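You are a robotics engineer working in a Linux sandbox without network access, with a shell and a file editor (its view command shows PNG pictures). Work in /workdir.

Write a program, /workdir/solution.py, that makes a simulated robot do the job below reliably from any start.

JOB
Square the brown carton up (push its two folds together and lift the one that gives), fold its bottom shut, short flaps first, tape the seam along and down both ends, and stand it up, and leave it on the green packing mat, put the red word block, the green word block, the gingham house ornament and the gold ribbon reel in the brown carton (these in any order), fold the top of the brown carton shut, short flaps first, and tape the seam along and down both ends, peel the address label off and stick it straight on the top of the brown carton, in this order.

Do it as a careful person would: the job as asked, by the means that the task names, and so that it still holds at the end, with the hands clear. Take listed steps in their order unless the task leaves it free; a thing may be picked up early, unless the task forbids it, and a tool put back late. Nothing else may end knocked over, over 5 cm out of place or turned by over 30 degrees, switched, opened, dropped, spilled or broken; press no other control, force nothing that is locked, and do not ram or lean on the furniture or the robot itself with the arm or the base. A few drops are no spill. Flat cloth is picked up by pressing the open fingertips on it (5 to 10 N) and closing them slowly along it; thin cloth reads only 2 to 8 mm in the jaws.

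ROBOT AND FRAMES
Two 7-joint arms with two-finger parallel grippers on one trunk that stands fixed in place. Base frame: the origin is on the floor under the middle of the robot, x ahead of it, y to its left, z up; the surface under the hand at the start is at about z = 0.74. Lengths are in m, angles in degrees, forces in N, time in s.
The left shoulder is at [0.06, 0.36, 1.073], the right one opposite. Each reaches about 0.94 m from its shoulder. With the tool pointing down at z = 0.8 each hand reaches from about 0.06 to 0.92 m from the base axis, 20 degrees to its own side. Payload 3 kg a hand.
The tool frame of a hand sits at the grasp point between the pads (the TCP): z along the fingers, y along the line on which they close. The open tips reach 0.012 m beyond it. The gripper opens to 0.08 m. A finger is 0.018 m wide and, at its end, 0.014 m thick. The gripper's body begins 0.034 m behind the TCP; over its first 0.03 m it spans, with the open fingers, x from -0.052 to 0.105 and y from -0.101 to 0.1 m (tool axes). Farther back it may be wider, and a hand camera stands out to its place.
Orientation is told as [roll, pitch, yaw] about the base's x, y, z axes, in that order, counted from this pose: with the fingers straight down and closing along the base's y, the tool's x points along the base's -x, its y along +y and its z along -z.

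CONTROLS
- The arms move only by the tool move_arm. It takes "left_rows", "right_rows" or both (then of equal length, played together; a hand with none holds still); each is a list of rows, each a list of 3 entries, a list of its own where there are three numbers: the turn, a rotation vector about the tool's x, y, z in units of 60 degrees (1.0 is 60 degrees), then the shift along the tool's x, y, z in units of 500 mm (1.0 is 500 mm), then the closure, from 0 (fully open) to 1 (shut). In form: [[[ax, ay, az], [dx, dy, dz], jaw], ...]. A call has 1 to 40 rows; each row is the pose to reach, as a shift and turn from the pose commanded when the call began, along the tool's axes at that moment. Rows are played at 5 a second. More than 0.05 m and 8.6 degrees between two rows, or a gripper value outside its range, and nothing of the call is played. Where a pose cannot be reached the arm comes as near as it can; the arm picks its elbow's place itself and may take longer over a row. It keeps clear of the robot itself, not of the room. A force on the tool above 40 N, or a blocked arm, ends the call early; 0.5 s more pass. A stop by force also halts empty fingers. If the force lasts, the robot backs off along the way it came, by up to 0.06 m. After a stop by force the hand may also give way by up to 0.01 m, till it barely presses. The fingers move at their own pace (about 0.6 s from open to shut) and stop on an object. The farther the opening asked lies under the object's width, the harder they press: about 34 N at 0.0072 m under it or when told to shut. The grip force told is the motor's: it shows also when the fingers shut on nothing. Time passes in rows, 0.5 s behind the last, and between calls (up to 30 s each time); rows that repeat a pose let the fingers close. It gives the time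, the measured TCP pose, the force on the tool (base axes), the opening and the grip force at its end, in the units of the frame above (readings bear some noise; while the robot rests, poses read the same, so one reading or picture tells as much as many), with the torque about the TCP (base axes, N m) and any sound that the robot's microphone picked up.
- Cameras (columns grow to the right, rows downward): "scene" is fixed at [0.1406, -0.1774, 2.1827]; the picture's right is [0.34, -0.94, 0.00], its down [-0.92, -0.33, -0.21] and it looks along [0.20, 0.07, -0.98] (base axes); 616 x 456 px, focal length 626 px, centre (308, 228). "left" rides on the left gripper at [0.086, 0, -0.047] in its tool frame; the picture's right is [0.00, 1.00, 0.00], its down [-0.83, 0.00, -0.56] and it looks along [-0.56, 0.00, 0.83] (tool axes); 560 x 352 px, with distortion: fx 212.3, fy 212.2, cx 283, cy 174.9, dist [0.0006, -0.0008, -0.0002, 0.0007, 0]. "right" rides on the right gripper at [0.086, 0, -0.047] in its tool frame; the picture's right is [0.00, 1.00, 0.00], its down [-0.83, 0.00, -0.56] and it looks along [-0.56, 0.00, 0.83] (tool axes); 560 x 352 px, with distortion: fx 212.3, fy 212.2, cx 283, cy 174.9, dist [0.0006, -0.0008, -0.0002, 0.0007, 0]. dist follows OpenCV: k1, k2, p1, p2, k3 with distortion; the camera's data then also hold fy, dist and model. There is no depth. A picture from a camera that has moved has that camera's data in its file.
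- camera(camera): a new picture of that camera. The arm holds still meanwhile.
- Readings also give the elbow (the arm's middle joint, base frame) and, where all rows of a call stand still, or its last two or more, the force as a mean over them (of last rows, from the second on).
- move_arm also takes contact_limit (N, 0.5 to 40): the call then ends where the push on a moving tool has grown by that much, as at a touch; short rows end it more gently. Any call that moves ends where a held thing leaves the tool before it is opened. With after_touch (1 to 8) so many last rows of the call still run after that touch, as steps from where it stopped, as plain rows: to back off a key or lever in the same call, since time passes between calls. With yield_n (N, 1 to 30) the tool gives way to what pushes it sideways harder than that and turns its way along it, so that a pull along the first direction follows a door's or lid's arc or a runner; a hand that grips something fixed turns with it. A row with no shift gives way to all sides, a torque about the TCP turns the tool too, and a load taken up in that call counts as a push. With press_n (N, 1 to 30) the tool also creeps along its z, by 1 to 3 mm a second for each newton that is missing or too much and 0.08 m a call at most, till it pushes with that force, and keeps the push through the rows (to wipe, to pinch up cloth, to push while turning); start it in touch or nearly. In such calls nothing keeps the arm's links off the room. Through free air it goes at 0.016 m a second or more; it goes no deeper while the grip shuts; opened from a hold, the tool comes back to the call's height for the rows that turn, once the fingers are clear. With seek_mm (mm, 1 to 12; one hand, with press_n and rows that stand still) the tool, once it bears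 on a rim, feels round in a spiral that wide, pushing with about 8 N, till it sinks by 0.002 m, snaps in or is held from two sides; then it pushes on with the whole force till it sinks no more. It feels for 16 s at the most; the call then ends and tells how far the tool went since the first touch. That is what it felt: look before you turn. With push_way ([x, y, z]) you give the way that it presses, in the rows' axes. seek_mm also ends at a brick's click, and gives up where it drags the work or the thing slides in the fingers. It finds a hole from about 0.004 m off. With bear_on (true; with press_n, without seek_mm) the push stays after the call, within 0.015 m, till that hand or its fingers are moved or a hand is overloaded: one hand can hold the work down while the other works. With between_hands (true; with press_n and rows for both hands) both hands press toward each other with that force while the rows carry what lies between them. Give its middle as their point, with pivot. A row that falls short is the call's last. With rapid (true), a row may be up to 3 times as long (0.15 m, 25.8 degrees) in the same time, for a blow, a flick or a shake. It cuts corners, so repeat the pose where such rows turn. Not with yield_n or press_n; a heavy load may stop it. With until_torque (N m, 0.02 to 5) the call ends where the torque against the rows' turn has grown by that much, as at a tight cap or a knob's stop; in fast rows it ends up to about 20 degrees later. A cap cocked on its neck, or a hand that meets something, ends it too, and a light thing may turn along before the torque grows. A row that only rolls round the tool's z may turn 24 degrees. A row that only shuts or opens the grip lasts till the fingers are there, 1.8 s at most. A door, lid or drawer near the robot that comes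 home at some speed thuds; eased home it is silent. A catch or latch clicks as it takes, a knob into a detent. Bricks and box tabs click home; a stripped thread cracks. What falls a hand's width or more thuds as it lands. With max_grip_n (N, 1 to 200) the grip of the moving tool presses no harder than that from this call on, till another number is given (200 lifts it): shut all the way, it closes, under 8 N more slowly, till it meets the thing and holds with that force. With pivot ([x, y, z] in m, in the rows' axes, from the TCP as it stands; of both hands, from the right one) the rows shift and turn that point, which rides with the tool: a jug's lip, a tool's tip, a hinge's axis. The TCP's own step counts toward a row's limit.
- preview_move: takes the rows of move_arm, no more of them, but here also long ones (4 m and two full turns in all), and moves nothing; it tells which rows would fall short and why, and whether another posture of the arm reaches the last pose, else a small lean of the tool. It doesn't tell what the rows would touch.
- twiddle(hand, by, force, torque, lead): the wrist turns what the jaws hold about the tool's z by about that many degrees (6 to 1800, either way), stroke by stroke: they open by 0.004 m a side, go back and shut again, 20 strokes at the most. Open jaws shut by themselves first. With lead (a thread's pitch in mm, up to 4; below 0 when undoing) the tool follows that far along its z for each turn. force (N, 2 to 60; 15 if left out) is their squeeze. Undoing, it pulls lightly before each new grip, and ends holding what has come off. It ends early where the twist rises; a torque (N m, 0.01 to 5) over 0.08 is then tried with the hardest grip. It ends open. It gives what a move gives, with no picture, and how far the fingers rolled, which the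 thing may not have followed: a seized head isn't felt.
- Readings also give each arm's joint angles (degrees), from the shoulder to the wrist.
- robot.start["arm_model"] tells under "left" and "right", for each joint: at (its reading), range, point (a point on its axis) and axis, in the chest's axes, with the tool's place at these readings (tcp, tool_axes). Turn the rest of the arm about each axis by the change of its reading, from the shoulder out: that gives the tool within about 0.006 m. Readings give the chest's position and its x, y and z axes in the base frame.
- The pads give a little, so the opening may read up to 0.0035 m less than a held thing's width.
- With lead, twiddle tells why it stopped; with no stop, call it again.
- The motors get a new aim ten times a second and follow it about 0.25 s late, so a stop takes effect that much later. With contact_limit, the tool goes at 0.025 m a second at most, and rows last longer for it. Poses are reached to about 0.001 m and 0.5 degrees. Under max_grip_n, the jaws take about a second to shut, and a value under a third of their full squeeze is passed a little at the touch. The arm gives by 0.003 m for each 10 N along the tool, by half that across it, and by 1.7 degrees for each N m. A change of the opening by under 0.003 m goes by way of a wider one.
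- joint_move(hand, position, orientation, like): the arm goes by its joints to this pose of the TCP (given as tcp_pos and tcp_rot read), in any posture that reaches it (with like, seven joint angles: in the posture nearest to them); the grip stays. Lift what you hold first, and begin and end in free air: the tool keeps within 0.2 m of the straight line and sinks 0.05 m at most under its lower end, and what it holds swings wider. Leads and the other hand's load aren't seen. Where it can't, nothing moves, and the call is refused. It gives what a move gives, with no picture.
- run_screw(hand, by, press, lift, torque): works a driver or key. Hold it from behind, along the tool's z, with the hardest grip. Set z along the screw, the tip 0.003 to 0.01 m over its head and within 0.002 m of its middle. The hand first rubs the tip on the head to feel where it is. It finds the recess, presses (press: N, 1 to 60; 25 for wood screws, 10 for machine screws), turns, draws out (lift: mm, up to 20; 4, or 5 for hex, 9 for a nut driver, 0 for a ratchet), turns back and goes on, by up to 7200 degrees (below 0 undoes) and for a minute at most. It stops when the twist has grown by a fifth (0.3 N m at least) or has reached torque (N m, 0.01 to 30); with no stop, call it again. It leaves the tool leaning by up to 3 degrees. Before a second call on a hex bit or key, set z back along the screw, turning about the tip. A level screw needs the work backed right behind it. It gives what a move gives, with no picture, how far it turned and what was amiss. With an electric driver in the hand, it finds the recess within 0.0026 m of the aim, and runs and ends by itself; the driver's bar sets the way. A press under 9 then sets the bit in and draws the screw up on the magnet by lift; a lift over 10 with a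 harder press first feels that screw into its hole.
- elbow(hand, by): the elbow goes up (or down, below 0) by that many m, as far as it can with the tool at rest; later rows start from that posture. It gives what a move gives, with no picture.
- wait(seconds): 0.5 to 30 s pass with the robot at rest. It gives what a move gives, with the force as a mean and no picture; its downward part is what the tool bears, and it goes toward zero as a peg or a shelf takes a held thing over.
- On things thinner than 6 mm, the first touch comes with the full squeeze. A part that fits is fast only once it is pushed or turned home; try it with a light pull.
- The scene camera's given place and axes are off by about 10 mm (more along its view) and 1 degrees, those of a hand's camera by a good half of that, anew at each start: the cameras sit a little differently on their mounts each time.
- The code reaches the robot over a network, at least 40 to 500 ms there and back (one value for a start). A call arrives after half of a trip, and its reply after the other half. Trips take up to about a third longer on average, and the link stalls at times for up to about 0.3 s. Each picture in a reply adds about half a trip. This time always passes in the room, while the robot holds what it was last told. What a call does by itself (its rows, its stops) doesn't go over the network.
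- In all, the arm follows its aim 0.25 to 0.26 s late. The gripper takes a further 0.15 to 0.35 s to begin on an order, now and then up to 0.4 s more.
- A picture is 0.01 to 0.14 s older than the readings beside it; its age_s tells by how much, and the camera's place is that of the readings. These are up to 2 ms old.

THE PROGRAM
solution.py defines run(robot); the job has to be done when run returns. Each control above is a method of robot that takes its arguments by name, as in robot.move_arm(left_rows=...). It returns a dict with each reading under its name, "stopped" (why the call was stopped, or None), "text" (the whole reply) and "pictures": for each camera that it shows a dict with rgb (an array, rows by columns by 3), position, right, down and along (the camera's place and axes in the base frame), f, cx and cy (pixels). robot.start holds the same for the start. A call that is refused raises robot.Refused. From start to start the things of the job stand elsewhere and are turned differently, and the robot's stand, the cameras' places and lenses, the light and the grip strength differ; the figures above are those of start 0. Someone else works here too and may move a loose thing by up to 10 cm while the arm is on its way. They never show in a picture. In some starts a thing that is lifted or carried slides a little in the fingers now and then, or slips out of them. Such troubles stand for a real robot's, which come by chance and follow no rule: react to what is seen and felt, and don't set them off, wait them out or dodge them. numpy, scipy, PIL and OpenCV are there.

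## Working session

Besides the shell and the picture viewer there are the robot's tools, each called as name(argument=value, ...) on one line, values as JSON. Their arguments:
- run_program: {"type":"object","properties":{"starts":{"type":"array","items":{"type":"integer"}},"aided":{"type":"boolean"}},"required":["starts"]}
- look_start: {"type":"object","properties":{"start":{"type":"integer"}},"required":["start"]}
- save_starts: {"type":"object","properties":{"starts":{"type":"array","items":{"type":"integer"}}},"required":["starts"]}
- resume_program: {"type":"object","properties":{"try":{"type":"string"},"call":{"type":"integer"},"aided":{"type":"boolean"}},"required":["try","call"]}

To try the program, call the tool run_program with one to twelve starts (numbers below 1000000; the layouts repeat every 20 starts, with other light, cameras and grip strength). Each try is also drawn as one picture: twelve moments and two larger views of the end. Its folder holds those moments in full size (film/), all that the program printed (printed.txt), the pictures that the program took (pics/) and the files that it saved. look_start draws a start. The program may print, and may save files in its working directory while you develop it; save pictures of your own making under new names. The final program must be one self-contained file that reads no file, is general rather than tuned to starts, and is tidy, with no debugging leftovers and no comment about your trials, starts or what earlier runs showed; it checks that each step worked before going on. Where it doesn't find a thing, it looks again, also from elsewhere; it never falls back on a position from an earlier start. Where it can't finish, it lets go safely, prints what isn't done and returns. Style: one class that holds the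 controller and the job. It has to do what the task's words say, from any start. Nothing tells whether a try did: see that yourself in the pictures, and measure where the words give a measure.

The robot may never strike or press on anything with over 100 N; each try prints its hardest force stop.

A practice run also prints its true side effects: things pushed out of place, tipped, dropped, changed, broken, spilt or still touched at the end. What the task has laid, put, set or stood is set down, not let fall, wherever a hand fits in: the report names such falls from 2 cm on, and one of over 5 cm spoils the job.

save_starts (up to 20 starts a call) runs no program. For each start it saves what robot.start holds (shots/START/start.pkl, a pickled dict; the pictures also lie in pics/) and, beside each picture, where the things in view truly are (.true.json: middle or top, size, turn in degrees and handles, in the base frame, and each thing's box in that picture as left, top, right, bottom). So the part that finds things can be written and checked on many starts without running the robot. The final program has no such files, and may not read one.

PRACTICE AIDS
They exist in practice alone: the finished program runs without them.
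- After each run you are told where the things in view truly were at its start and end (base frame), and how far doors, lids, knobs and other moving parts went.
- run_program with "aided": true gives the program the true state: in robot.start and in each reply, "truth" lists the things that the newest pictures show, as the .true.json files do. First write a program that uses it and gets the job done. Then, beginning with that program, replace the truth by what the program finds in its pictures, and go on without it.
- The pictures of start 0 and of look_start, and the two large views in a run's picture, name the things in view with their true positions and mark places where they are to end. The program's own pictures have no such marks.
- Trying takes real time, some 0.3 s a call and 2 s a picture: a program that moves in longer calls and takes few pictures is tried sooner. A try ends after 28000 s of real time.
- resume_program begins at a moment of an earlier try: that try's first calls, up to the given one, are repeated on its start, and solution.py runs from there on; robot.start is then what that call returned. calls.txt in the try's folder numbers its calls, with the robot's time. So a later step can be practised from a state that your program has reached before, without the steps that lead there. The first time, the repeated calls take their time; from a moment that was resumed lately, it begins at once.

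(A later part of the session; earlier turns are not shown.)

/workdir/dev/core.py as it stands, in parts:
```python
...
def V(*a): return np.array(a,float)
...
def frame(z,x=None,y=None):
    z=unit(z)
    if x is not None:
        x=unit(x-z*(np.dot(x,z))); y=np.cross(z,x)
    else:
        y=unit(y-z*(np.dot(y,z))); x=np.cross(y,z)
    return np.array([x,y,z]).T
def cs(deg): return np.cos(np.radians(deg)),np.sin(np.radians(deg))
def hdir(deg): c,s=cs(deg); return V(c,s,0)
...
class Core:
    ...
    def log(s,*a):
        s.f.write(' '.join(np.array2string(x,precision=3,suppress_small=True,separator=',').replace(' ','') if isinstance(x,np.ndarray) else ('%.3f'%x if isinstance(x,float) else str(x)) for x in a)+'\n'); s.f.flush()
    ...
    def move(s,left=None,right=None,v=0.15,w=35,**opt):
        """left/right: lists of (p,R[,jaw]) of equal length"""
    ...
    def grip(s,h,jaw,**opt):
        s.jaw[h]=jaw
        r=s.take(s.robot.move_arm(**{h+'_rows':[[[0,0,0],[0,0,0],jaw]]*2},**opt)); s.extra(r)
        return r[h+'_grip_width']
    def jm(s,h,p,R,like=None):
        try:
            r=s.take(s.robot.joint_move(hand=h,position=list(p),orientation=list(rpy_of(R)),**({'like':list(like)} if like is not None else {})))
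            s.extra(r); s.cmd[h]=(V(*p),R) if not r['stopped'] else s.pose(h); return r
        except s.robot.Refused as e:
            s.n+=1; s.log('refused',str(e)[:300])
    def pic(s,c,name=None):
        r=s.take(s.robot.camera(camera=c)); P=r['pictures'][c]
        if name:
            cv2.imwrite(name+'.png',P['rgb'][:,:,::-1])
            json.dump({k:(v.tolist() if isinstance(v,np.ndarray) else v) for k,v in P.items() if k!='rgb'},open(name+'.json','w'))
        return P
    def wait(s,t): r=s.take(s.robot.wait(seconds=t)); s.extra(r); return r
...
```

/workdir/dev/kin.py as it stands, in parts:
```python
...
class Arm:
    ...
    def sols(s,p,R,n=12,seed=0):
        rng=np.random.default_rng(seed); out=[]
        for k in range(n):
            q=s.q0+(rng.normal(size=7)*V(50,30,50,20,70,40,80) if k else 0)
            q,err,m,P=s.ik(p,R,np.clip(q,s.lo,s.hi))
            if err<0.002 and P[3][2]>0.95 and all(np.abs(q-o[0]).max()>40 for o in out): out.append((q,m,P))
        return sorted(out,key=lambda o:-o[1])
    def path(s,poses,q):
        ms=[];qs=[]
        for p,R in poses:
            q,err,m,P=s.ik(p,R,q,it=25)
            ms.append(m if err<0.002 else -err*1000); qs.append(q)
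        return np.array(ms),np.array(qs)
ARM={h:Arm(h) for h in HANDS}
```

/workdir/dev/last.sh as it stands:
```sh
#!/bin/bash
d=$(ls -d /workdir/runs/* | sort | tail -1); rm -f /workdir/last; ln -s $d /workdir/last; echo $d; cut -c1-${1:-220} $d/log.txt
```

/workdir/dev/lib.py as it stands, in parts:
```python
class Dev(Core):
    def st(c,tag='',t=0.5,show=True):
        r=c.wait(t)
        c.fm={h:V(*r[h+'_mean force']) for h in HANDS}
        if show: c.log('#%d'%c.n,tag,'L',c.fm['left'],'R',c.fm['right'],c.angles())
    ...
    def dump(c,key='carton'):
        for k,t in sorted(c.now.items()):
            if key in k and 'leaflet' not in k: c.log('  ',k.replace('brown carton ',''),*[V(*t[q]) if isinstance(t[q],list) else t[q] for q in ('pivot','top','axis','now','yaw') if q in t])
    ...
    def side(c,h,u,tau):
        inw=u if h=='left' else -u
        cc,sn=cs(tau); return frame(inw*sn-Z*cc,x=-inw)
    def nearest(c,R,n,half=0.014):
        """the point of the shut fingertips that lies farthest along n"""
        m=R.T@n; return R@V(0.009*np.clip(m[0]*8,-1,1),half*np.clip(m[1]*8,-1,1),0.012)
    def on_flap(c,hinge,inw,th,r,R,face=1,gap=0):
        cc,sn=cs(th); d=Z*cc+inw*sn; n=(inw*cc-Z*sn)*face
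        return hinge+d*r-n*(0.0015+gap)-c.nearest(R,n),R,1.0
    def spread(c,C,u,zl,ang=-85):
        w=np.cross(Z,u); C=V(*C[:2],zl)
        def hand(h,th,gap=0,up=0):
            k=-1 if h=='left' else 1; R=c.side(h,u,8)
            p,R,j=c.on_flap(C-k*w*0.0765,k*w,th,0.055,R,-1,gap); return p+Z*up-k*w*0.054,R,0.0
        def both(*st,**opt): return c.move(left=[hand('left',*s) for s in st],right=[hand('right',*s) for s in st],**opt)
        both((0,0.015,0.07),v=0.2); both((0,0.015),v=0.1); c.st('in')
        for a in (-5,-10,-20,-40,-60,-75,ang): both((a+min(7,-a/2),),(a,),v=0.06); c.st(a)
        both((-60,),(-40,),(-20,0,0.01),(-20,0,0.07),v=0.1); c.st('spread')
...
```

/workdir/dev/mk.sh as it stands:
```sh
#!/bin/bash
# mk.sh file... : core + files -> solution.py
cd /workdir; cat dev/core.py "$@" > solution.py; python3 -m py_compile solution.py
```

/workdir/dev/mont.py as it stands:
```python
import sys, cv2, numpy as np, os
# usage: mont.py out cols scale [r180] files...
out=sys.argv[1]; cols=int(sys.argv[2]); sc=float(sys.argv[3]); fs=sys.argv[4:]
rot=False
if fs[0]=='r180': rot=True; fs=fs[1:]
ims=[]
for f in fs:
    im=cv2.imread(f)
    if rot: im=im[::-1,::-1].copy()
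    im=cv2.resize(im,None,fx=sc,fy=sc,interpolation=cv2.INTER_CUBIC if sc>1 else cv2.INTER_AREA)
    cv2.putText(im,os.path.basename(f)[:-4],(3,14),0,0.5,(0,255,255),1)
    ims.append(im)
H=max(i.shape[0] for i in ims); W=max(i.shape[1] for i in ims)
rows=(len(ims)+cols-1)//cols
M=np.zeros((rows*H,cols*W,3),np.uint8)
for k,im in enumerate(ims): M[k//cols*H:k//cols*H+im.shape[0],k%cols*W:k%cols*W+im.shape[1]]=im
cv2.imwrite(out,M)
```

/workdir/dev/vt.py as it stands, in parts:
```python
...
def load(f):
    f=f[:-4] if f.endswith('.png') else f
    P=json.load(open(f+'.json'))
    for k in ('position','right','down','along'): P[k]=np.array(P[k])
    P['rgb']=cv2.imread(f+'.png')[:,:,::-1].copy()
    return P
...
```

```bash
cd /workdir; python3 - <<'E'
s=open('dev/lib.py').read()
s=s.replace("""        return hinge+d*r-n*(0.0015+gap)-c.nearest(R,n),R,1.0""","""        o=c.nearest(R,n); ax=np.cross(Z,inw); o=o-ax*(o@ax)
        return hinge+d*r-n*(0.0015+gap)-o,R,1.0""")
s=s.replace("both((0,0.015,0.07),v=0.2); both((0,0.015),v=0.1); c.st('in')","both((0,0.009,0.07),v=0.2); both((0,0.009),v=0.1); c.st('in')")
s+='''
    def longs(c,C,u,zl,th0=-44,stag=0.015,tau=25,r=0.042):
        w=np.cross(Z,u); C=V(*C[:2],zl)
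        def hand(h,th,gap=0,up=0,out=0):
            k=-1 if h=='left' else 1; R=c.side(h,u,tau)
            rr=np.interp(th,[-10,10,60,85],[0.074,0.058,0.052,r])
            p,R,j=c.on_flap(C+k*(-w*0.0765+u*stag),k*w,th,rr,R,1,gap)
            if th<0:
                p=C+k*(-w*(0.0765+0.074*cs(-th)[1]+0.0155+gap)+u*stag)+Z*(0.074*cs(th)[0]-0.004)
            return p+Z*up,R,j
        def both(*st,**opt): return c.move(left=[hand('left',*s) for s in st],right=[hand('right',*s) for s in st],**opt)
        both((th0,0.015,0.09),v=0.2); both((th0,0.015),v=0.1); c.st('out')
        both((th0,),(-30,),(-15,),(-1,),v=0.06); c.st(0)
        for a in (15,25,35,50,65,80,88): both((a-6,),(a,),v=0.04); c.st(a)
'''
open('dev/lib.py','w').write(s)
E
cat > dev/e8.py <<'E'
def run(robot):
    c=Dev(robot); c.wait(0.5)
    u=hdir(-88.5); C=V(0.480,-0.1595,0.866); w=np.cross(Z,u)
    c.longs(C,u,0.917); c.dump('bottom flap')
    c.pic('scene','s0')
E
dev/mk.sh dev/lib.py dev/e8.py
```

```text
(no output)
```

resume_program(try="runs/020_start0", call=163, aided=true)

```text
start 0: the program ran to its end; ended at 279 s after 21 calls; force stops 5, the hardest at 62 N; side effects: order back bottom is still touched; order front bottom is still touched; picture: runs/021_start0/film.png
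truly, at the start (base frame, m): green packing mat top [0.466, -0.185, 0.74], turned -90.0 degrees; red word block middle [0.48, 0.197, 0.758], turned 6.0 degrees; brown carton inside top [0.416, -0.161, 0.818], turned -80.0 degrees; green word block middle [0.363, 0.28, 0.758], turned -130.0 degrees; gingham house ornament middle [0.381, 0.039, 0.751], turned -166.0 degrees; gold ribbon reel middle [0.38, 0.152, 0.754], turned 53.0 degrees; address label middle [0.611, 0.14, 0.815], turned -110.0 degrees; label feeder middle [0.647, 0.127, 0.777], turned -110.0 degrees; brown carton back top flap middle [0.574, -0.286, 0.751], turned to 0.0 degrees (shut 90.0, open 0.0); brown carton back wall middle [0.486, -0.301, 0.751], turned to 178.0 degrees (shut 90.0, open 0.0); red tape gun middle [0.491, -0.519, 0.769], turned 24.0 degrees; brown carton back bottom flap middle [0.399, -0.316, 0.751], turned to 0.0 degrees (shut 90.0, open 0.0); brown carton front top flap middle [0.548, -0.138, 0.742], turned to 0.0 degrees (shut 90.0, open 0.0); carton leaflet middle [0.868, -0.276, 0.873], turned -83.0 degrees; brown carton left top flap middle [0.538, -0.104, 0.748], turned to 0.0 degrees (shut 90.0, open 0.0); brown carton left wall middle [0.454, -0.119, 0.748], turned to 2.0 degrees (shut 90.0, open 0.0)
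truly, at the end (base frame, m): brown carton middle [0.418, -0.167, 0.866], turned -80.0 degrees; brown carton inside top [0.494, -0.153, 0.911], turned -80.0 degrees; green word block middle [0.363, 0.28, 0.758], turned -130.0 degrees; gingham house ornament middle [0.381, 0.039, 0.751], turned -166.0 degrees; gold ribbon reel middle [0.38, 0.152, 0.754], turned 53.0 degrees; address label middle [0.611, 0.14, 0.815], turned -110.0 degrees; brown carton front bottom flap middle [0.425, -0.165, 0.955], turned to 11.0 degrees (shut 90.0, open 0.0); brown carton back bottom flap middle [0.562, -0.142, 0.955], turned to 11.0 degrees (shut 90.0, open 0.0); brown carton left bottom flap middle [0.481, -0.08, 0.923], turned to 75.5 degrees (shut 90.0, open 0.0); brown carton right bottom flap middle [0.507, -0.227, 0.923], turned to 75.5 degrees (shut 90.0, open 0.0); brown carton back wall middle [0.57, -0.14, 0.866], turned to 90.1 degrees (shut 90.0, open 0.0); brown carton left wall middle [0.475, -0.043, 0.866], turned to 89.9 degrees (shut 90.0, open 0.0); brown carton right wall middle [0.513, -0.264, 0.866], turned to 89.9 degrees (shut 90.0, open 0.0); brown carton front top flap middle [0.419, -0.166, 0.778], turned to 1.2 degrees (shut 90.0, open 0.0); brown carton back top flap middle [0.569, -0.141, 0.778], turned to 1.4 degrees (shut 90.0, open 0.0); brown carton left top flap middle [0.475, -0.043, 0.782], turned to 0.0 degrees (shut 90.0, open 0.0)
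truly, parts that move: brown carton back top flap turns from 90 (shut) to 0 (open) degrees: 0 at the start, -0.1 to 1.7 on the way, 1.4 at the end; brown carton back wall turns from 90 (shut) to 0 (open) degrees: 178 at the start, 86.7 to 178 on the way, 90.1 at the end; brown carton back bottom flap turns from 90 (shut) to 0 (open) degrees: 0 at the start, -83.4 to 11 on the way, 11 at the end; brown carton front top flap turns from 90 (shut) to 0 (open) degrees: 0 at the start, -0.9 to 1.2 on the way, 1.2 at the end; brown carton left top flap turns from 90 (shut) to 0 (open) degrees: 0 at the start, 0 to 0 on the way, 0 at the end; brown carton left wall turns from 90 (shut) to 0 (open) degrees: 2 at the start, 2 to 93.3 on the way, 89.9 at the end; brown carton left bottom flap turns from 90 (shut) to 0 (open) degrees: 0 at the start, 0 to 129.9 on the way, 75.5 at the end; brown carton right bottom flap turns from 90 (shut) to 0 (open) degrees: -0 at the start, -0 to 131.6 on the way, 75.5 at the end
```

```bash
cd /workdir; dev/last.sh; tail -1 last/calls.txt
```

```text
/workdir/runs/021_start0
#4 out L [-0.19,0.14,0.12] R [-0.05,-0.34,0.26] bbf=-44 btf=0 bw=88 fbf=-44 ftf=0 lbf=72 ltf=0 lw=91 rbf=74 rtf=0 rw=91
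#6 0 L [1.74,-0.44,3.46] R [-1.81,0.25,3.17] bbf=1 btf=1 bw=90 fbf=0 ftf=0 lbf=72 ltf=0 lw=89 rbf=74 rtf=0 rw=89
#8 15 L [12.34,2.81,0.33] R [-12.28,-2.32,5.03] bbf=9 btf=1 bw=90 fbf=9 ftf=0 lbf=73 ltf=0 lw=89 rbf=74 rtf=0 rw=89
  short left 0.016 [19.6, 26.4, 25.3, 103.9, 11.3, 34.5, -55.9]
#10 25 L [30.73,4.31,3.57] R [-31.05,-2.88,17.82] bbf=10 btf=1 bw=90 fbf=10 ftf=0 lbf=73 ltf=0 lw=89 rbf=74 rtf=0 rw=89
  #11 stopped in row 2 (right hand): passed its limit at 51 N (the readings are from after the stop) 
#12 35 L [4.78,1.82,1.27] R [-5.7,-1.57,2.28] bbf=10 btf=1 bw=90 fbf=10 ftf=0 lbf=74 ltf=0 lw=89 rbf=74 rtf=0 rw=89
  #13 stopped in row 4 (right hand): passed its limit at 47 N (the readings are from after the stop) 
#14 50 L [6.1,1.44,0.07] R [-5.32,-1.73,1.41] bbf=10 btf=0 bw=90 fbf=10 ftf=0 lbf=74 ltf=0 lw=89 rbf=74 rtf=0 rw=89
  #15 stopped in row 4 (right hand): passed its limit at 57 N (the readings are from after the stop) 
#16 65 L [6.11,1.28,0.13] R [-5.69,-1.12,1.15] bbf=10 btf=0 bw=90 fbf=10 ftf=0 lbf=74 ltf=0 lw=89 rbf=74 rtf=0 rw=89
  #17 stopped in row 4 (right hand): passed its limit at 62 N (the readings are from after the stop) 
#18 80 L [6.4,1.45,0.88] R [-6.07,-0.87,1.96] bbf=10 btf=1 bw=90 fbf=10 ftf=0 lbf=75 ltf=0 lw=89 rbf=75 rtf=0 rw=89
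  #19 stopped in row 4 (right hand): passed its limit at 57 N (the readings are from after the stop) 
#20 88 L [6.69,0.79,1.81] R [-6.19,-2.03,2.24] bbf=11 btf=1 bw=90 fbf=11 ftf=1 lbf=75 ltf=0 lw=89 rbf=75 rtf=0 rw=89
   back bottom flap [0.57,-0.14,0.917] [0.17,-0.99,0.] 11.000
   front bottom flap [0.418,-0.167,0.917] [-0.17,0.99,0.] 11.000
   left bottom flap [0.475,-0.043,0.913] [0.99,0.17,0.] 75.500
   right bottom flap [0.513,-0.264,0.913] [-0.99,-0.17,0.] 75.500
184 278.8 s camera
```

```bash
cd /workdir; cat > dev/e8.py <<'E'
def run(robot):
    c=Dev(robot); c.wait(0.5)
    u=hdir(-88); C=V(0.4803,-0.1595,0.913); w=np.cross(Z,u)
    def hand(h,th,gap=0,up=0):
        k=-1 if h=='left' else 1; R=c.side(h,u,np.interp(th,[110,140],[8,0]))
        p,R,j=c.on_flap(C+k*u*0.1115,-k*u,th,np.interp(th,[0,70,110,160],[0.055,0.052,0.038,0.034]),R,1,gap); return p+Z*up,R,0.3
    def both(*st,**opt):
        r=c.move(left=[hand('left',*s) for s in st],right=[hand('right',*s) for s in st],**opt)
        if r['stopped']: raise RuntimeError
    both((70,0,0.05)); both((70,),v=0.08)
    for top,t in ((130,15),(140,0.5),(150,0.5),(158,0.5),(166,0.5)):
        both(*[(a,) for a in np.linspace(90,top,6)],v=0.06); c.st(top,t)
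        both(*[(a,) for a in np.linspace(top,65,6)],v=0.08); c.st('rest')
    both((70,0,0.1))
E
dev/mk.sh dev/lib.py dev/e8.py
```

```text
(no output)
```

resume_program(try="runs/020_start0", call=163, aided=true)

```text
start 0: the program ran to its end; ended at 306 s after 24 calls; force stops 0; side effects: none; picture: runs/022_start0/film.png
truly, at the start (base frame, m): green packing mat top [0.466, -0.185, 0.74], turned -90.0 degrees; red word block middle [0.48, 0.197, 0.758], turned 6.0 degrees; brown carton inside top [0.416, -0.161, 0.818], turned -80.0 degrees; green word block middle [0.363, 0.28, 0.758], turned -130.0 degrees; gingham house ornament middle [0.381, 0.039, 0.751], turned -166.0 degrees; gold ribbon reel middle [0.38, 0.152, 0.754], turned 53.0 degrees; address label middle [0.611, 0.14, 0.815], turned -110.0 degrees; label feeder middle [0.647, 0.127, 0.777], turned -110.0 degrees; brown carton back top flap middle [0.574, -0.286, 0.751], turned to 0.0 degrees (shut 90.0, open 0.0); brown carton back wall middle [0.486, -0.301, 0.751], turned to 178.0 degrees (shut 90.0, open 0.0); red tape gun middle [0.491, -0.519, 0.769], turned 24.0 degrees; brown carton back bottom flap middle [0.399, -0.316, 0.751], turned to 0.0 degrees (shut 90.0, open 0.0); brown carton front top flap middle [0.548, -0.138, 0.742], turned to 0.0 degrees (shut 90.0, open 0.0); carton leaflet middle [0.868, -0.276, 0.873], turned -83.0 degrees; brown carton left top flap middle [0.538, -0.104, 0.748], turned to 0.0 degrees (shut 90.0, open 0.0); brown carton left wall middle [0.454, -0.119, 0.748], turned to 2.0 degrees (shut 90.0, open 0.0)
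truly, at the end (base frame, m): brown carton middle [0.403, -0.162, 0.866], turned -87.0 degrees; red word block middle [0.48, 0.197, 0.758], turned 6.0 degrees; brown carton inside top [0.48, -0.159, 0.911], turned -87.0 degrees; green word block middle [0.363, 0.28, 0.758], turned -130.0 degrees; gingham house ornament middle [0.381, 0.039, 0.751], turned -166.0 degrees; address label middle [0.611, 0.14, 0.815], turned -110.0 degrees; brown carton left bottom flap middle [0.476, -0.086, 0.91], turned to 94.8 degrees (shut 90.0, open 0.0); brown carton right bottom flap middle [0.484, -0.234, 0.91], turned to 95.5 degrees (shut 90.0, open 0.0); brown carton back bottom flap middle [0.583, -0.157, 0.944], turned to -44.4 degrees (shut 90.0, open 0.0); brown carton front bottom flap middle [0.376, -0.164, 0.944], turned to -44.9 degrees (shut 90.0, open 0.0); brown carton left wall middle [0.475, -0.048, 0.866], turned to 88.9 degrees (shut 90.0, open 0.0); brown carton right wall middle [0.485, -0.272, 0.866], turned to 88.9 degrees (shut 90.0, open 0.0); brown carton back wall middle [0.557, -0.158, 0.866], turned to 91.1 degrees (shut 90.0, open 0.0); brown carton left top flap middle [0.475, -0.048, 0.782], turned to 0.0 degrees (shut 90.0, open 0.0); brown carton right top flap middle [0.485, -0.272, 0.782], turned to -0.0 degrees (shut 90.0, open 0.0); brown carton front top flap middle [0.404, -0.162, 0.778], turned to 0.8 degrees (shut 90.0, open 0.0)
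truly, parts that move: brown carton back top flap turns from 90 (shut) to 0 (open) degrees: 0 at the start, 0 to 1.1 on the way, 1.1 at the end; brown carton back wall turns from 90 (shut) to 0 (open) degrees: 178 at the start, 88.7 to 178 on the way, 91.1 at the end; brown carton back bottom flap turns from 90 (shut) to 0 (open) degrees: 0 at the start, -57.6 to 0 on the way, -44.4 at the end; brown carton front top flap turns from 90 (shut) to 0 (open) degrees: 0 at the start, 0 to 0.8 on the way, 0.8 at the end; brown carton left top flap turns from 90 (shut) to 0 (open) degrees: 0 at the start, 0 to 0 on the way, 0 at the end; brown carton left wall turns from 90 (shut) to 0 (open) degrees: 2 at the start, 2 to 91.3 on the way, 88.9 at the end; brown carton right bottom flap turns from 90 (shut) to 0 (open) degrees: 74.2 at the start, 74.2 to 162.1 on the way, 95.5 at the end; brown carton left bottom flap turns from 90 (shut) to 0 (open) degrees: 72.7 at the start, 72.7 to 161.4 on the way, 94.8 at the end
```

```bash
cd /workdir; dev/last.sh; tail -1 last/calls.txt
```

```text
/workdir/runs/022_start0
#5 130 L [-0.34,-1.57,3.47] R [-0.07,2.83,2.12] bbf=-44 btf=0 bw=89 fbf=-44 lbf=130 ltf=0 lw=90 rbf=126 rtf=0 rw=90
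#7 rest L [-0.11,-0.06,-0.15] R [0.16,-0.16,0.03] bbf=-44 btf=0 bw=90 fbf=-44 lbf=78 ltf=0 lw=89 rbf=74 rtf=0 rw=89
#9 140 L [-0.11,-5.03,5.62] R [0.31,3.39,2.16] bbf=-49 btf=0 bw=90 fbf=-46 lbf=137 ltf=0 lw=89 rbf=137 rtf=0 rw=89
#11 rest L [0.02,0.12,0.15] R [0.01,0.04,0.14] bbf=-44 bw=90 fbf=-44 ftf=0 lbf=81 ltf=0 lw=89 rbf=79 rtf=0 rw=89
#13 150 L [-0.51,-5.08,3.89] R [0.02,5.69,5.05] bbf=-49 btf=0 bw=90 fbf=-50 lbf=144 ltf=0 lw=89 rbf=144 rtf=0 rw=89
#15 rest L [-0.2,-0.08,-0.29] R [0.01,0.2,0.39] bbf=-44 btf=0 bw=90 fbf=-44 lbf=85 ltf=0 lw=89 rbf=84 rtf=0 rw=89
#17 158 L [-0.12,-6.42,5.28] R [0.55,6.12,4.83] bbf=-55 btf=0 bw=90 fbf=-53 lbf=150 ltf=0 lw=89 rbf=154 rtf=0 rw=89
#19 rest L [-0.03,0.03,0.01] R [0.03,-0.26,-0.02] bbf=-44 bw=90 fbf=-44 ftf=0 lbf=89 ltf=0 lw=89 rbf=90 rtf=0 rw=89
#21 166 L [0.6,-7.32,5.15] R [0.06,7.52,5.45] bbf=-57 btf=1 bw=90 fbf=-57 lbf=161 ltf=0 lw=89 rbf=162 rtf=0 rw=89
#23 rest L [-0.24,0.,0.37] R [0.18,0.,0.18] bbf=-44 btf=1 bw=91 fbf=-44 lbf=94 ltf=0 lw=88 rbf=95 rtf=0 rw=88
187 305.6 s move_arm
```

```bash
cd /workdir; cat > dev/e8.py <<'E'
def run(robot):
    c=Dev(robot); c.wait(0.5)
    u=hdir(-87); C=V(0.480,-0.160,0.866); w=np.cross(Z,u)
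    c.longs(C,u,0.917,stag=0.012,tau=28); c.dump('bottom flap')
    c.pic('scene','s0')
    pr,Rr=c.cmd['right']; pl,Rl=c.cmd['left']
    c.move(right=(pr-Z*0.005,Rr),v=0.03); c.st('press')
    c.move(left=(pl-u*0.05,Rl),v=0.03); c.st('slid'); c.dump('bottom flap')
E
python3 - <<'E'
s=open('/workdir/dev/lib.py').read()
s=s.replace("""        for a in (15,25,35,50,65,80,88): both((a-6,),(a,),v=0.04); c.st(a)""","""        for a in (15,35,50,65,80,88):
            if both((a-7,),(a,),v=0.05)['stopped']: raise RuntimeError
            c.st(a)""")
open('/workdir/dev/lib.py','w').write(s)
E
dev/mk.sh dev/lib.py dev/e8.py
```

```text
(no output)
```

resume_program(try="runs/022_start0", call=187, aided=true)

```text
start 0: the program ran to its end; ended at 340 s after 23 calls; force stops 0; side effects: order back bottom is still touched; order front bottom is still touched; picture: runs/023_start0/film.png
truly, at the start (base frame, m): green packing mat top [0.466, -0.185, 0.74], turned -90.0 degrees; red word block middle [0.48, 0.197, 0.758], turned 6.0 degrees; brown carton inside top [0.416, -0.161, 0.818], turned -80.0 degrees; green word block middle [0.363, 0.28, 0.758], turned -130.0 degrees; gingham house ornament middle [0.381, 0.039, 0.751], turned -166.0 degrees; gold ribbon reel middle [0.38, 0.152, 0.754], turned 53.0 degrees; address label middle [0.611, 0.14, 0.815], turned -110.0 degrees; label feeder middle [0.647, 0.127, 0.777], turned -110.0 degrees; brown carton back top flap middle [0.574, -0.286, 0.751], turned to 0.0 degrees (shut 90.0, open 0.0); brown carton back wall middle [0.486, -0.301, 0.751], turned to 178.0 degrees (shut 90.0, open 0.0); red tape gun middle [0.491, -0.519, 0.769], turned 24.0 degrees; brown carton back bottom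 flap middle [0.399, -0.316, 0.751], turned to 0.0 degrees (shut 90.0, open 0.0); brown carton front top flap middle [0.548, -0.138, 0.742], turned to 0.0 degrees (shut 90.0, open 0.0); carton leaflet middle [0.868, -0.276, 0.873], turned -83.0 degrees; brown carton left top flap middle [0.538, -0.104, 0.748], turned to 0.0 degrees (shut 90.0, open 0.0); brown carton left wall middle [0.454, -0.119, 0.748], turned to 2.0 degrees (shut 90.0, open 0.0)
truly, at the end (base frame, m): brown carton middle [0.401, -0.163, 0.866], turned -84.0 degrees; red word block middle [0.48, 0.197, 0.758], turned 6.0 degrees; brown carton inside top [0.478, -0.155, 0.911], turned -84.0 degrees; green word block middle [0.363, 0.28, 0.758], turned -130.0 degrees; gingham house ornament middle [0.381, 0.039, 0.751], turned -166.0 degrees; gold ribbon reel middle [0.38, 0.152, 0.754], turned 53.0 degrees; address label middle [0.611, 0.14, 0.815], turned -110.0 degrees; brown carton front bottom flap middle [0.439, -0.159, 0.917], turned to 90.4 degrees (shut 90.0, open 0.0); brown carton back bottom flap middle [0.516, -0.145, 0.921], turned to 84.0 degrees (shut 90.0, open 0.0); brown carton left bottom flap middle [0.471, -0.078, 0.91], turned to 94.8 degrees (shut 90.0, open 0.0); brown carton right bottom flap middle [0.483, -0.226, 0.91], turned to 95.4 degrees (shut 90.0, open 0.0); brown carton back wall middle [0.553, -0.141, 0.866], turned to 87.6 degrees (shut 90.0, open 0.0); brown carton left wall middle [0.466, -0.041, 0.866], turned to 92.4 degrees (shut 90.0, open 0.0); brown carton right wall middle [0.489, -0.263, 0.866], turned to 92.4 degrees (shut 90.0, open 0.0); brown carton front top flap middle [0.402, -0.163, 0.778], turned to 0.6 degrees (shut 90.0, open 0.0);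 brown carton back top flap middle [0.554, -0.141, 0.778], turned to -0.1 degrees (shut 90.0, open 0.0)
truly, parts that move: brown carton back top flap turns from 90 (shut) to 0 (open) degrees: 0 at the start, -0.4 to 1.1 on the way, -0.1 at the end; brown carton back wall turns from 90 (shut) to 0 (open) degrees: 178 at the start, 87.6 to 178 on the way, 87.6 at the end; brown carton back bottom flap turns from 90 (shut) to 0 (open) degrees: 0 at the start, -57.6 to 84 on the way, 84 at the end; brown carton front top flap turns from 90 (shut) to 0 (open) degrees: 0 at the start, 0 to 1.6 on the way, 0.6 at the end; brown carton left top flap turns from 90 (shut) to 0 (open) degrees: 0 at the start, 0 to 0 on the way, 0 at the end; brown carton left wall turns from 90 (shut) to 0 (open) degrees: 2 at the start, 2 to 92.4 on the way, 92.4 at the end; brown carton right bottom flap turns from 90 (shut) to 0 (open) degrees: 74.2 at the start, 74.2 to 162.1 on the way, 95.4 at the end; brown carton left bottom flap turns from 90 (shut) to 0 (open) degrees: 72.7 at the start, 72.7 to 161.4 on the way, 94.8 at the end
```

```bash
cd /workdir; dev/last.sh; tail -1 last/calls.txt
```

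```text
/workdir/runs/023_start0
#4 out L [0.14,0.12,0.12] R [-0.01,0.08,0.5] bbf=-44 btf=1 bw=91 fbf=-44 ftf=0 lbf=94 lw=88 rbf=95 rtf=0 rw=88
#6 0 L [1.43,0.83,2.31] R [-1.74,0.02,2.58] bbf=3 btf=0 bw=92 fbf=-1 ftf=0 lbf=94 ltf=0 lw=87 rbf=95 rw=87
#8 15 L [1.95,0.21,-0.49] R [-1.84,-0.52,-0.7] bbf=12 btf=0 bw=92 fbf=16 ftf=0 lbf=94 lw=87 rbf=95 rtf=0 rw=87
#10 35 L [2.18,0.65,2.55] R [-0.87,-0.89,3.84] bbf=30 btf=0 bw=92 fbf=35 ftf=0 lbf=94 lw=87 rbf=95 rtf=0 rw=87
#12 50 L [0.92,0.38,5.51] R [0.02,-1.28,5.9] bbf=43 btf=0 bw=92 fbf=49 ftf=0 lbf=94 lw=87 rbf=95 rtf=0 rw=87
#14 65 L [-1.65,-0.27,7.33] R [1.89,0.01,5.99] bbf=57 btf=0 bw=92 fbf=63 ftf=0 lbf=94 lw=87 rbf=95 rtf=0 rw=87
#16 80 L [-2.45,-1.61,6.93] R [3.82,-0.8,6.29] bbf=72 btf=0 bw=92 fbf=76 ftf=0 lbf=94 lw=87 rbf=95 rtf=0 rw=87
#18 88 L [5.65,0.12,5.02] R [-3.77,-0.23,4.15] bbf=81 btf=0 bw=92 fbf=87 ftf=1 lbf=94 lw=87 rbf=95 rtf=0 rw=87
   back bottom flap [0.553,-0.153,0.917] [0.1,-0.99,0.] 81.900
   front bottom flap [0.4,-0.163,0.917] [-0.1,0.99,0.] 87.900
   left bottom flap [0.465,-0.047,0.913] [1.,0.07,0.] 94.700
   right bottom flap [0.488,-0.269,0.913] [-1.,-0.07,0.] 95.400
#21 press L [4.99,0.19,4.39] R [-5.14,0.77,10.39] bbf=82 btf=0 bw=92 fbf=90 ftf=1 lbf=94 lw=87 rbf=95 rw=87
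#23 slid L [0.38,-3.72,3.65] R [-0.58,1.92,9.19] bbf=84 btf=0 bw=87 fbf=90 ftf=0 lbf=94 lw=92 rbf=95 rw=92
   back bottom flap [0.553,-0.141,0.917] [0.1,-0.99,0.] 84.000
   front bottom flap [0.401,-0.163,0.917] [-0.1,0.99,0.] 90.400
   left bottom flap [0.466,-0.041,0.913] [0.99,0.15,0.] 94.800
   right bottom flap [0.489,-0.263,0.913] [-0.99,-0.15,0.] 95.400
210 340.1 s wait
```

```bash
cd /workdir
ls runs/012_start0 runs/011_start0 runs/00[2-5]_start0
```

```text
runs/002_start0:
calls.txt
film
film.png
pics
printed.txt
solution.py

runs/003_start0:
calls.txt
film
film.png
g0.json
g0.png
g1.json
g1.png
g2.json
g2.png
g3.json
g3.png
g4.json
g4.png
g5.json
g5.png
g6.json
g6.png
g7.json
g7.png
log.txt
pics
printed.txt
solution.py
truth.jsonl

runs/004_start0:
calls.txt
film
film.png
log.txt
pics
printed.txt
s0.json
s0.png
s1.json
s1.png
solution.py
truth.jsonl

runs/005_start0:
calls.txt
film
film.png
log.txt
pics
printed.txt
s0.json
s0.png
s1.json
s1.png
solution.py
truth.jsonl

runs/011_start0:
calls.txt
film
film.png
log.txt
pics
printed.txt
s0.json
s0.png
solution.py
truth.jsonl

runs/012_start0:
calls.txt
film
film.png
l0.json
l0.png
l_0.json
l_0.png
l_45.json
l_45.png
l_55.json
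l_55.png
l_62.json
l_62.png
l_u1.json
l_u1.png
l_u2.json
l_u2.png
log.txt
pics
printed.txt
solution.py
truth.jsonl
```

```bash
cd /workdir; python3 dev/mont.py view/a.png 3 1 runs/003_start0/g[0-7].png runs/012_start0/l_0.png
```

```text
(no output)
```

View /workdir/view/a.png

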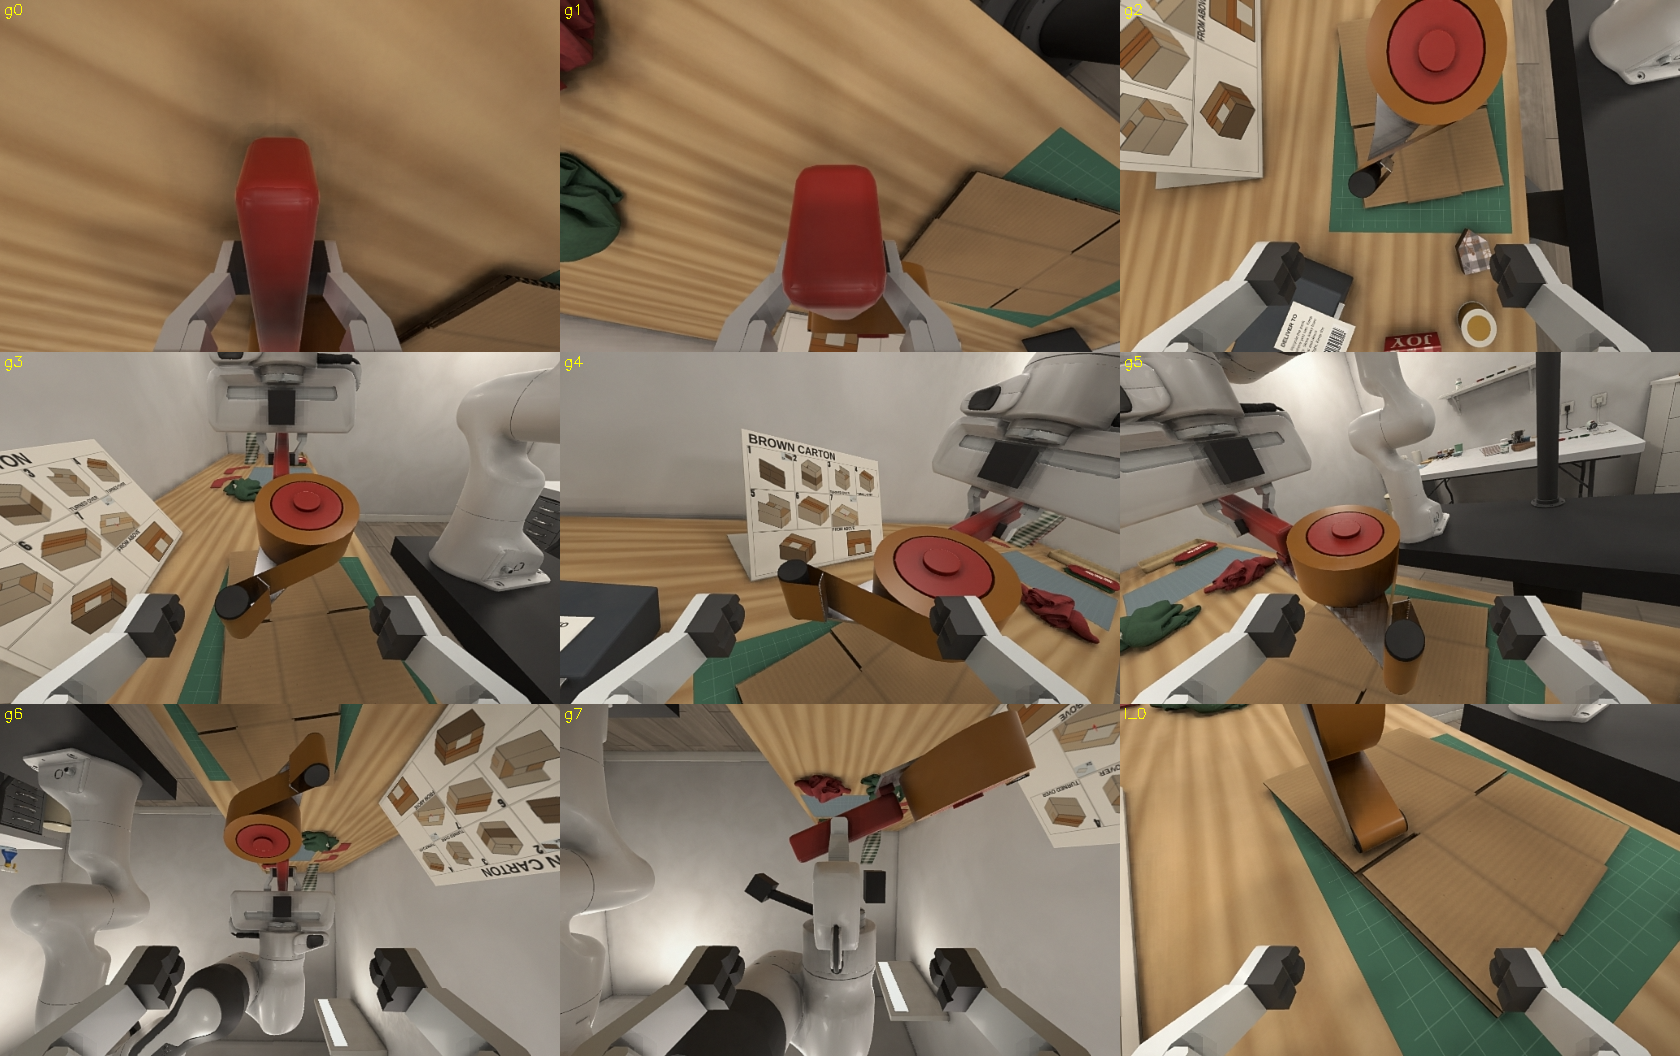

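```bash
cd /workdir; cut -c1-200 runs/011_start0/log.txt; cut -c1-150 runs/012_start0/log.txt; python3 dev/mont.py view/a.png 3 1 runs/012_start0/l0.png runs/012_start0/l_{45,55,62,u1,u2}.png
```

```text
w 0.022 34.600
[-0.38, 0.34, -3.97] [-0.2, 0.25, -0.03] {'name': 'red tape gun', 'centre': [0.493, -0.519, 0.972], 'size': [0.307, 0.125, 0.058], 'yaw': 24.0, 'tilt': 2, 'foot_top_z': [0.938, 1.006], 'handles': [[0.
[-63.1, -75.1, 94.5, 141.4, 136.2, 11.8, 92.1]
[-0.09, 0.11, -4.32] [0.25, -0.03, -0.01] {'name': 'red tape gun', 'centre': [0.558, -0.281, 0.995], 'size': [0.307, 0.125, 0.058], 'yaw': -93.0, 'tilt': 89, 'foot_top_z': [0.831, 1.16], 'handles': [[
  #9 stopped in row 1 (right hand): changed by as much as was asked 
#9 t=22 touch L [0.605,0.278,0.984] [-0.1,-0.5,0.] R [0.558,-0.239,0.948] [-0.2,-0.1,-2.2] bbf=0 btf=0 bw=178 fbf=0 ftf=0 lbf=0 ltf=0 lw=2
roller z 0.774
-0.295 [-0.06,-0.31,0.11] [-0.18, -0.04, -0.03] 0.022 [0.467, -0.193, 0.752]
-0.290 [-0.15,-0.22,2.97] [-0.3, -0.03, 0.01] 0.022 [0.467, -0.193, 0.752]
-0.280 [0.17,-0.61,0.77] [-0.16, -0.04, 0.03] 0.022 [0.467, -0.193, 0.752]
-0.260 [0.2,-0.81,3.33] [-0.49, -0.05, 0.04] 0.022 [0.467, -0.193, 0.752]
-0.230 [-0.02,-0.68,3.31] [-0.44, -0.1, -0.01] 0.022 [0.467, -0.193, 0.749]
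-0.200 [0.17,-0.3,4.62] [-0.46, -0.07, -0.03] 0.022 [0.467, -0.192, 0.749]
refused it found no way there; nothing moved
['green packing mat', 'red word block', 'green word block', 'gingham house ornament', 'gold ribbon reel', 'address label', 'red tape gun', 'brown carton left top flap', 'brown carton front top flap', 
refused it found no way there; nothing moved
refused it found no way there; nothing moved
refused it found no way there; nothing moved
  #5 stopped (left hand): passed its limit at 40 N (the readings are from after the stop) 
#8 15 [0.21,-0.68,9.52] [-0.24, -0.13, -0.01] 0.022 [0.467, -0.192, 0.749] ['red tape gun']
#10 0 [0.46,-0.73,10.64] [0.44, -0.23, -0.04] 0.022 [0.467, -0.192, 0.749] ['red tape gun']
#13 -15 [0.32,0.,5.4] [0.85, -0.14, -0.04] 0.022 [0.467, -0.192, 0.749] ['red tape gun']
  #14  right hand out of reach, approached as far as the arm can: row 1 (row 1: joint 5, 7 at its end (1 is at the shoulder); short by 0.008 m and 3.0
  short right 0.047 [-67.8, -84.1, 100.9, 152.9, 164.5, 48.3, 116.6]
#15 -30 [0.6,-0.17,4.61] [0.79, -0.15, -0.05] 0.022 [0.467, -0.192, 0.749] ['red tape gun']
  #16  right hand out of reach, approached as far as the arm can: row 1 (row 1: joint 5, 7 at its end (1 is at the shoulder); short by 0.007 m and 2.0
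  short right 0.090 [-68.2, -85.7, 101.3, 153.2, 164.4, 49.9, 118.9]
#17 -45 [0.11,0.34,2.32] [0.63, -0.11, -0.03] 0.022 [0.467, -0.192, 0.749] ['red tape gun']
  #19  right hand out of reach, approached as far as the arm can: row 1 (row 1: joint 5, 7 at its end (1 is at the shoulder); short by 0.004 m and 2.0
  short right 0.118 [-68.8, -85.5, 101.2, 153.5, 164.4, 50.7, 118.7]
#20 -55 [0.32,-0.04,1.86] [0.53, -0.06, -0.01] 0.022 [0.467, -0.192, 0.749] ['red tape gun']
  #22  right hand out of reach, approached as far as the arm can: row 2 (row 2: joint 5 at its end (1 is at the shoulder); short by 0.007 m and 2.0 de
  short right 0.135 [-71.7, -74.7, 99.1, 152.9, 164.1, 48.9, 108.3]
#23 -62 [-0.16,-0.51,0.59] [0.36, -0.02, 0.01] 0.022 [0.467, -0.192, 0.749] ['red tape gun']
  short right 0.135 [-70.1, -66.5, 97.1, 150.7, 163.5, 42.2, 101.2]
#26 up [0.07,0.08,-4.16] [-0.02, 0.02, 0.01] 0.022 [0.467, -0.192, 0.749] ['red tape gun']
  short right 0.136 [-66.0, -65.5, 96.1, 147.2, 162.2, 34.9, 103.4]
#29 up [-0.07,-0.05,-3.9] [-0.02, -0.01, 0.0] 0.022 [0.467, -0.192, 0.749] ['red tape gun']
```

View /workdir/view/a.png

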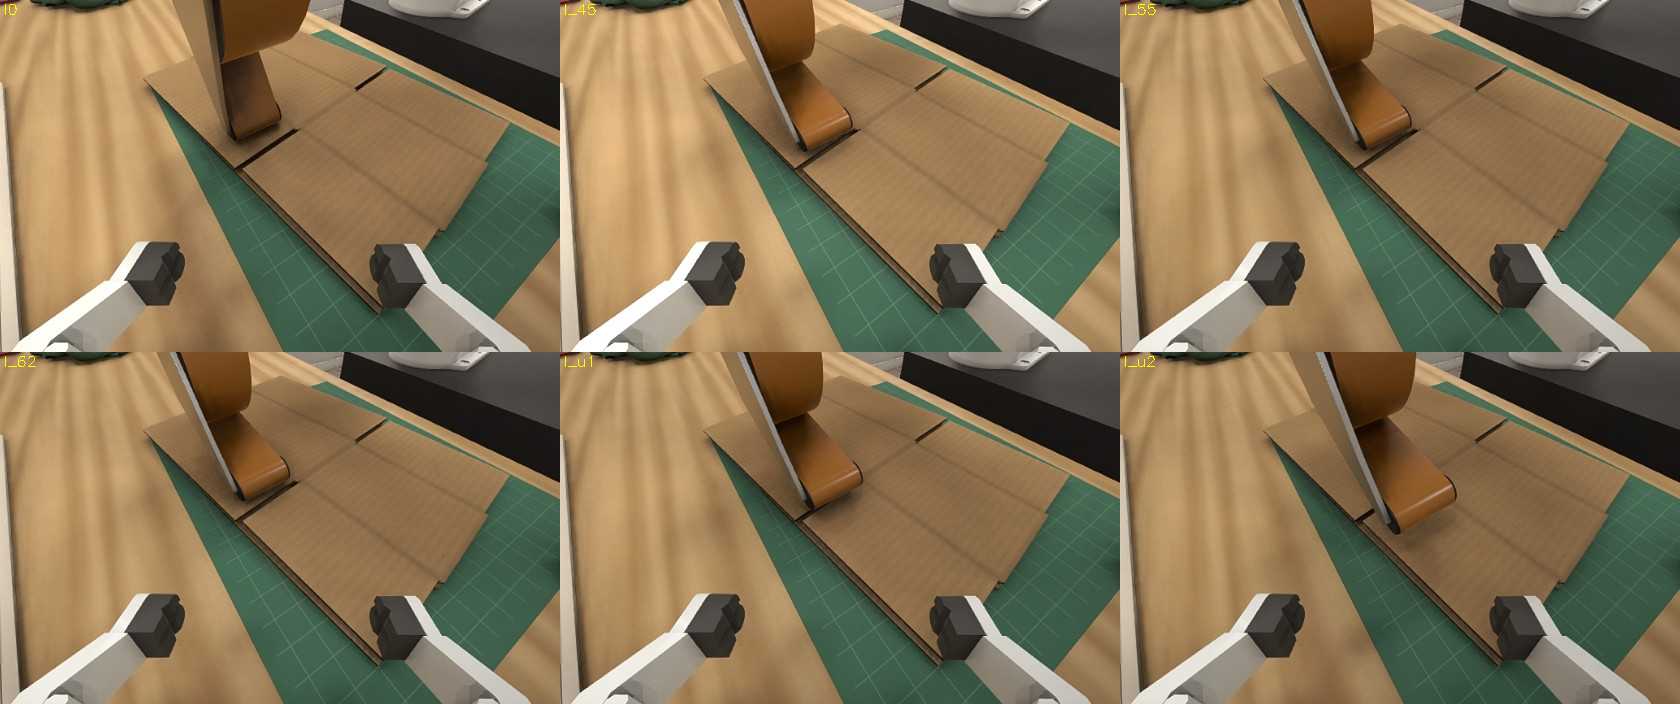

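```bash
cd /workdir; cat > dev/k2.py <<'E'
from kin import *
import sys
def gunposes(C,t,top,gam,flip=False):
    R=frame(-Z*cs(gam)[0]+X*cs(gam)[1],x=X if flip else -X); RG=R.T; PG=RG@V(0.235-0.045,-0.033,0)
    def gp(s,z,lean):
        cc,sn=cs(lean); gx=-(Z*cc+t*sn); gz=np.cross(Z,t); gy=np.cross(gz,gx)
        R=np.array([gx,gy,gz]).T@RG.T
        return V(*C,top+z)+t*s-R@PG,R
    return [gp(-0.125,-0.05,0),gp(-0.125,0,0),gp(-0.05,0.012,10),gp(0.03,0.012,30),gp(0.11,0.012,50),gp(0.125,-0.02,60),gp(0.125,-0.06,60),gp(0.125,-0.06,45),gp(0.125,-0.06,25)]
for C in ((0.48,-0.16),(0.56,-0.16),(0.56,-0.06)):
  for hd in (90,60,30,0,-30,-60,-90,-120,-150):
    for flip in (False,True):
      best=None
      P=gunposes(C,hdir(hd),0.92,25,flip)
      for q,m,_ in ARM['right'].sols(*P[0],n=8):
        ms,qs=ARM['right'].path(P,q)
        if best is None or ms.min()>best[0].min(): best=(ms,qs)
      if best is not None and best[0].min()>-5: print(C,hd,flip,np.round(best[0]).astype(int),np.round(best[1][0]).astype(int))
E
cd dev; time python3 k2.py
```

```text
(0.48, -0.16) 90 False [10 12 16 31 54 63 63 53 40] [  47  -47  -50  164 -137   29  -68]
(0.48, -0.16) 90 True [ 6  9 14 30 45 49 46 34 17] [  61  -69  -67  168 -134   47   89]
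(0.48, -0.16) -90 False [53 48 48 47 43 45 50 51 53] [ 21  40  10  71  29 126  37]
(0.48, -0.16) -90 True [50 46 48 23 26 23 21 29 39] [  33   40   -8   70   36  129 -148]
(0.48, -0.16) -120 False [63 63 64 54 43 41 40 41 45] [ 17  36   2  77  46 112  48]
(0.48, -0.16) -120 True [12 12 37 41 33 27 26 33 42] [152 -71 -99  81  -5  97 -99]
(0.48, -0.16) -150 False [57 55 56 29  9  3  2  7 18] [-24  32  42  96  42  82  62]
(0.56, -0.16) 90 False [23 25 28 41 63 69 65 62 50] [  69  -43  -68  151 -139   33  -71]
(0.56, -0.16) 90 True [24 25 33 27 24 27 29 35 39] [-65 -60  78 150 140  32 -88]
(0.56, -0.16) 60 False [13 14 31 62 54 37 35 53 72] [  5 -31  13 161 -94  37 -54]
(0.56, -0.16) 60 True [11 11 26 31 28 20 18 27 33] [-48 -69  89 163  76   5   7]
(0.56, -0.16) -150 False [56 54 74 41 18 12 12 17 29] [ 10  43  -3  69  60 100  61]
(0.56, -0.16) -150 True [53 55 72 41 16  7  7 12 24] [  27   46  -31   68   77  110 -123]
(0.56, -0.06) 90 False [29 31 36 55 68 56 52 65 66] [  32  -14  -17  144 -135   23  -40]
(0.56, -0.06) 90 True [29 31 34 26 27 27 26 32 37] [-59 -68  86 144 135  23 -69]
(0.56, -0.06) -150 False [31 29 52 43 16  8  8 15 29] [-133  -65  114   61  113  120   66]
(0.56, -0.06) -150 True [49 50 78 41 13  2  1  8 23] [  29   50  -24   60   78  102 -115]
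real	0m10.187s
user	0m10.210s
sys	0m0.062s
```

```bash
cd /workdir; cat >> dev/lib.py <<'E'
    def longs(c,C,u,zl,th0=-44,stag=0.017,tau=28):
        w=np.cross(Z,u); C=V(*C[:2],zl); J=1-0.033/0.08
        def hand(h,th,gap=0,up=0):
            k=-1 if h=='left' else 1; R=c.side(h,u,tau)
            if h=='right': th=np.interp(th,[-90,0,35,72,90],[-90,0,53,90,90])
            p,R,j=c.on_flap(C+k*(-w*0.0765+u*stag),k*w,th,0.06,R,1,gap)
            if th<0: p=C+k*(-w*(0.0765+0.074*cs(-th)[1]+0.0155+gap)+u*stag)+Z*(0.074*cs(th)[0]-0.002)
            if h=='left': p=p-w*0.0305; j=J
            return p+Z*up,R,j
        def both(*st,**opt):
            if c.move(left=[hand('left',*s) for s in st],right=[hand('right',*s) for s in st],**opt)['stopped']: raise RuntimeError
        both((th0,0.012,0.09),v=0.2); both((th0,0.012),v=0.1)
        both((th0,),(-30,),(-15,),(-1,),v=0.06); c.st(0)
        for a in (20,40,60,80): both((a-10,),(a,),v=0.05); c.st(a)
        both((90,0,-0.003),v=0.04); c.st(90)
        def hold(h,s,t,up):
            R=c.side(h,u,t); return C+u*s+Z*(0.0015+up)-c.nearest(R,-Z),R,J
        p,R=c.cmd['right']
        c.move(right=[(p+Z*0.012,R),hold('right',0.05,tau,0.012),hold('right',0.05,tau,-0.004)],v=0.06); c.st('right holds')
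        p,R=c.cmd['left']
        c.move(left=[(p+Z*0.012,R),hold('left',-0.09,35,0.012),hold('left',-0.09,35,-0.005)],v=0.08); c.st('left holds')
        p,R=c.cmd['right']
        c.move(right=[(p+Z*0.03,R),(p+Z*0.12+u*0.15,R)],v=0.15); c.st('right off')
    def take_gun(c,h,yaw,gam=25,grip=0.045):
        gx=hdir(yaw); gy=np.cross(Z,gx)
        R=frame(-Z*cs(gam)[0]+gx*cs(gam)[1],x=-gx); p=h+gx*grip
        c.jm('right',p+Z*0.22,R,like=[-20,0,0,135,0,30,0])
        c.move(right=[(p+Z*0.06,R,0.3),(p,R)],v=0.15)
        c.log('w',c.grip('right',1.0),c.r['right_grip_force'],c.r['right_joint angles'])
        c.move(right=[(p+Z*0.03,R)],v=0.05); c.move(right=[(p+Z*0.3,R)],v=0.15)
        c.st('gun'); c.log(c.r['right_ft_torque'])
    def gp(c,roller,t,lean,gam=25,grip=0.045):
        RG=frame(-Z*cs(gam)[0]+X*cs(gam)[1],x=-X).T; PG=RG@V(0.235-grip,-0.033,0)
        cc,s=cs(lean); gx=-(Z*cc+t*s); gz=np.cross(Z,t); gy=np.cross(gz,gx)
        R=np.array([gx,gy,gz]).T@RG.T
        return roller-R@PG,R
E
cat > dev/e8.py <<'E'
def run(robot):
    c=Dev(robot); c.wait(0.5)
    u=hdir(-87); C=V(0.480,-0.160,0.866); w=np.cross(Z,u)
    c.longs(C,u,0.917); c.dump('bottom flap')
    c.take_gun(V(0.414,-0.575,0.769),24)
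    c.jm('right',*c.gp(V(0.52,-0.33,0.97),-u,5),like=[47,-47,-50,160,-137,29,-68]); c.log(c.r['right_joint angles'])
    c.st('ready'); c.pic('scene','s0'); c.dump('gun'); c.dump('bottom flap'); c.pic('left','l0')
E
dev/mk.sh dev/lib.py dev/e8.py
```

```text
(no output)
```

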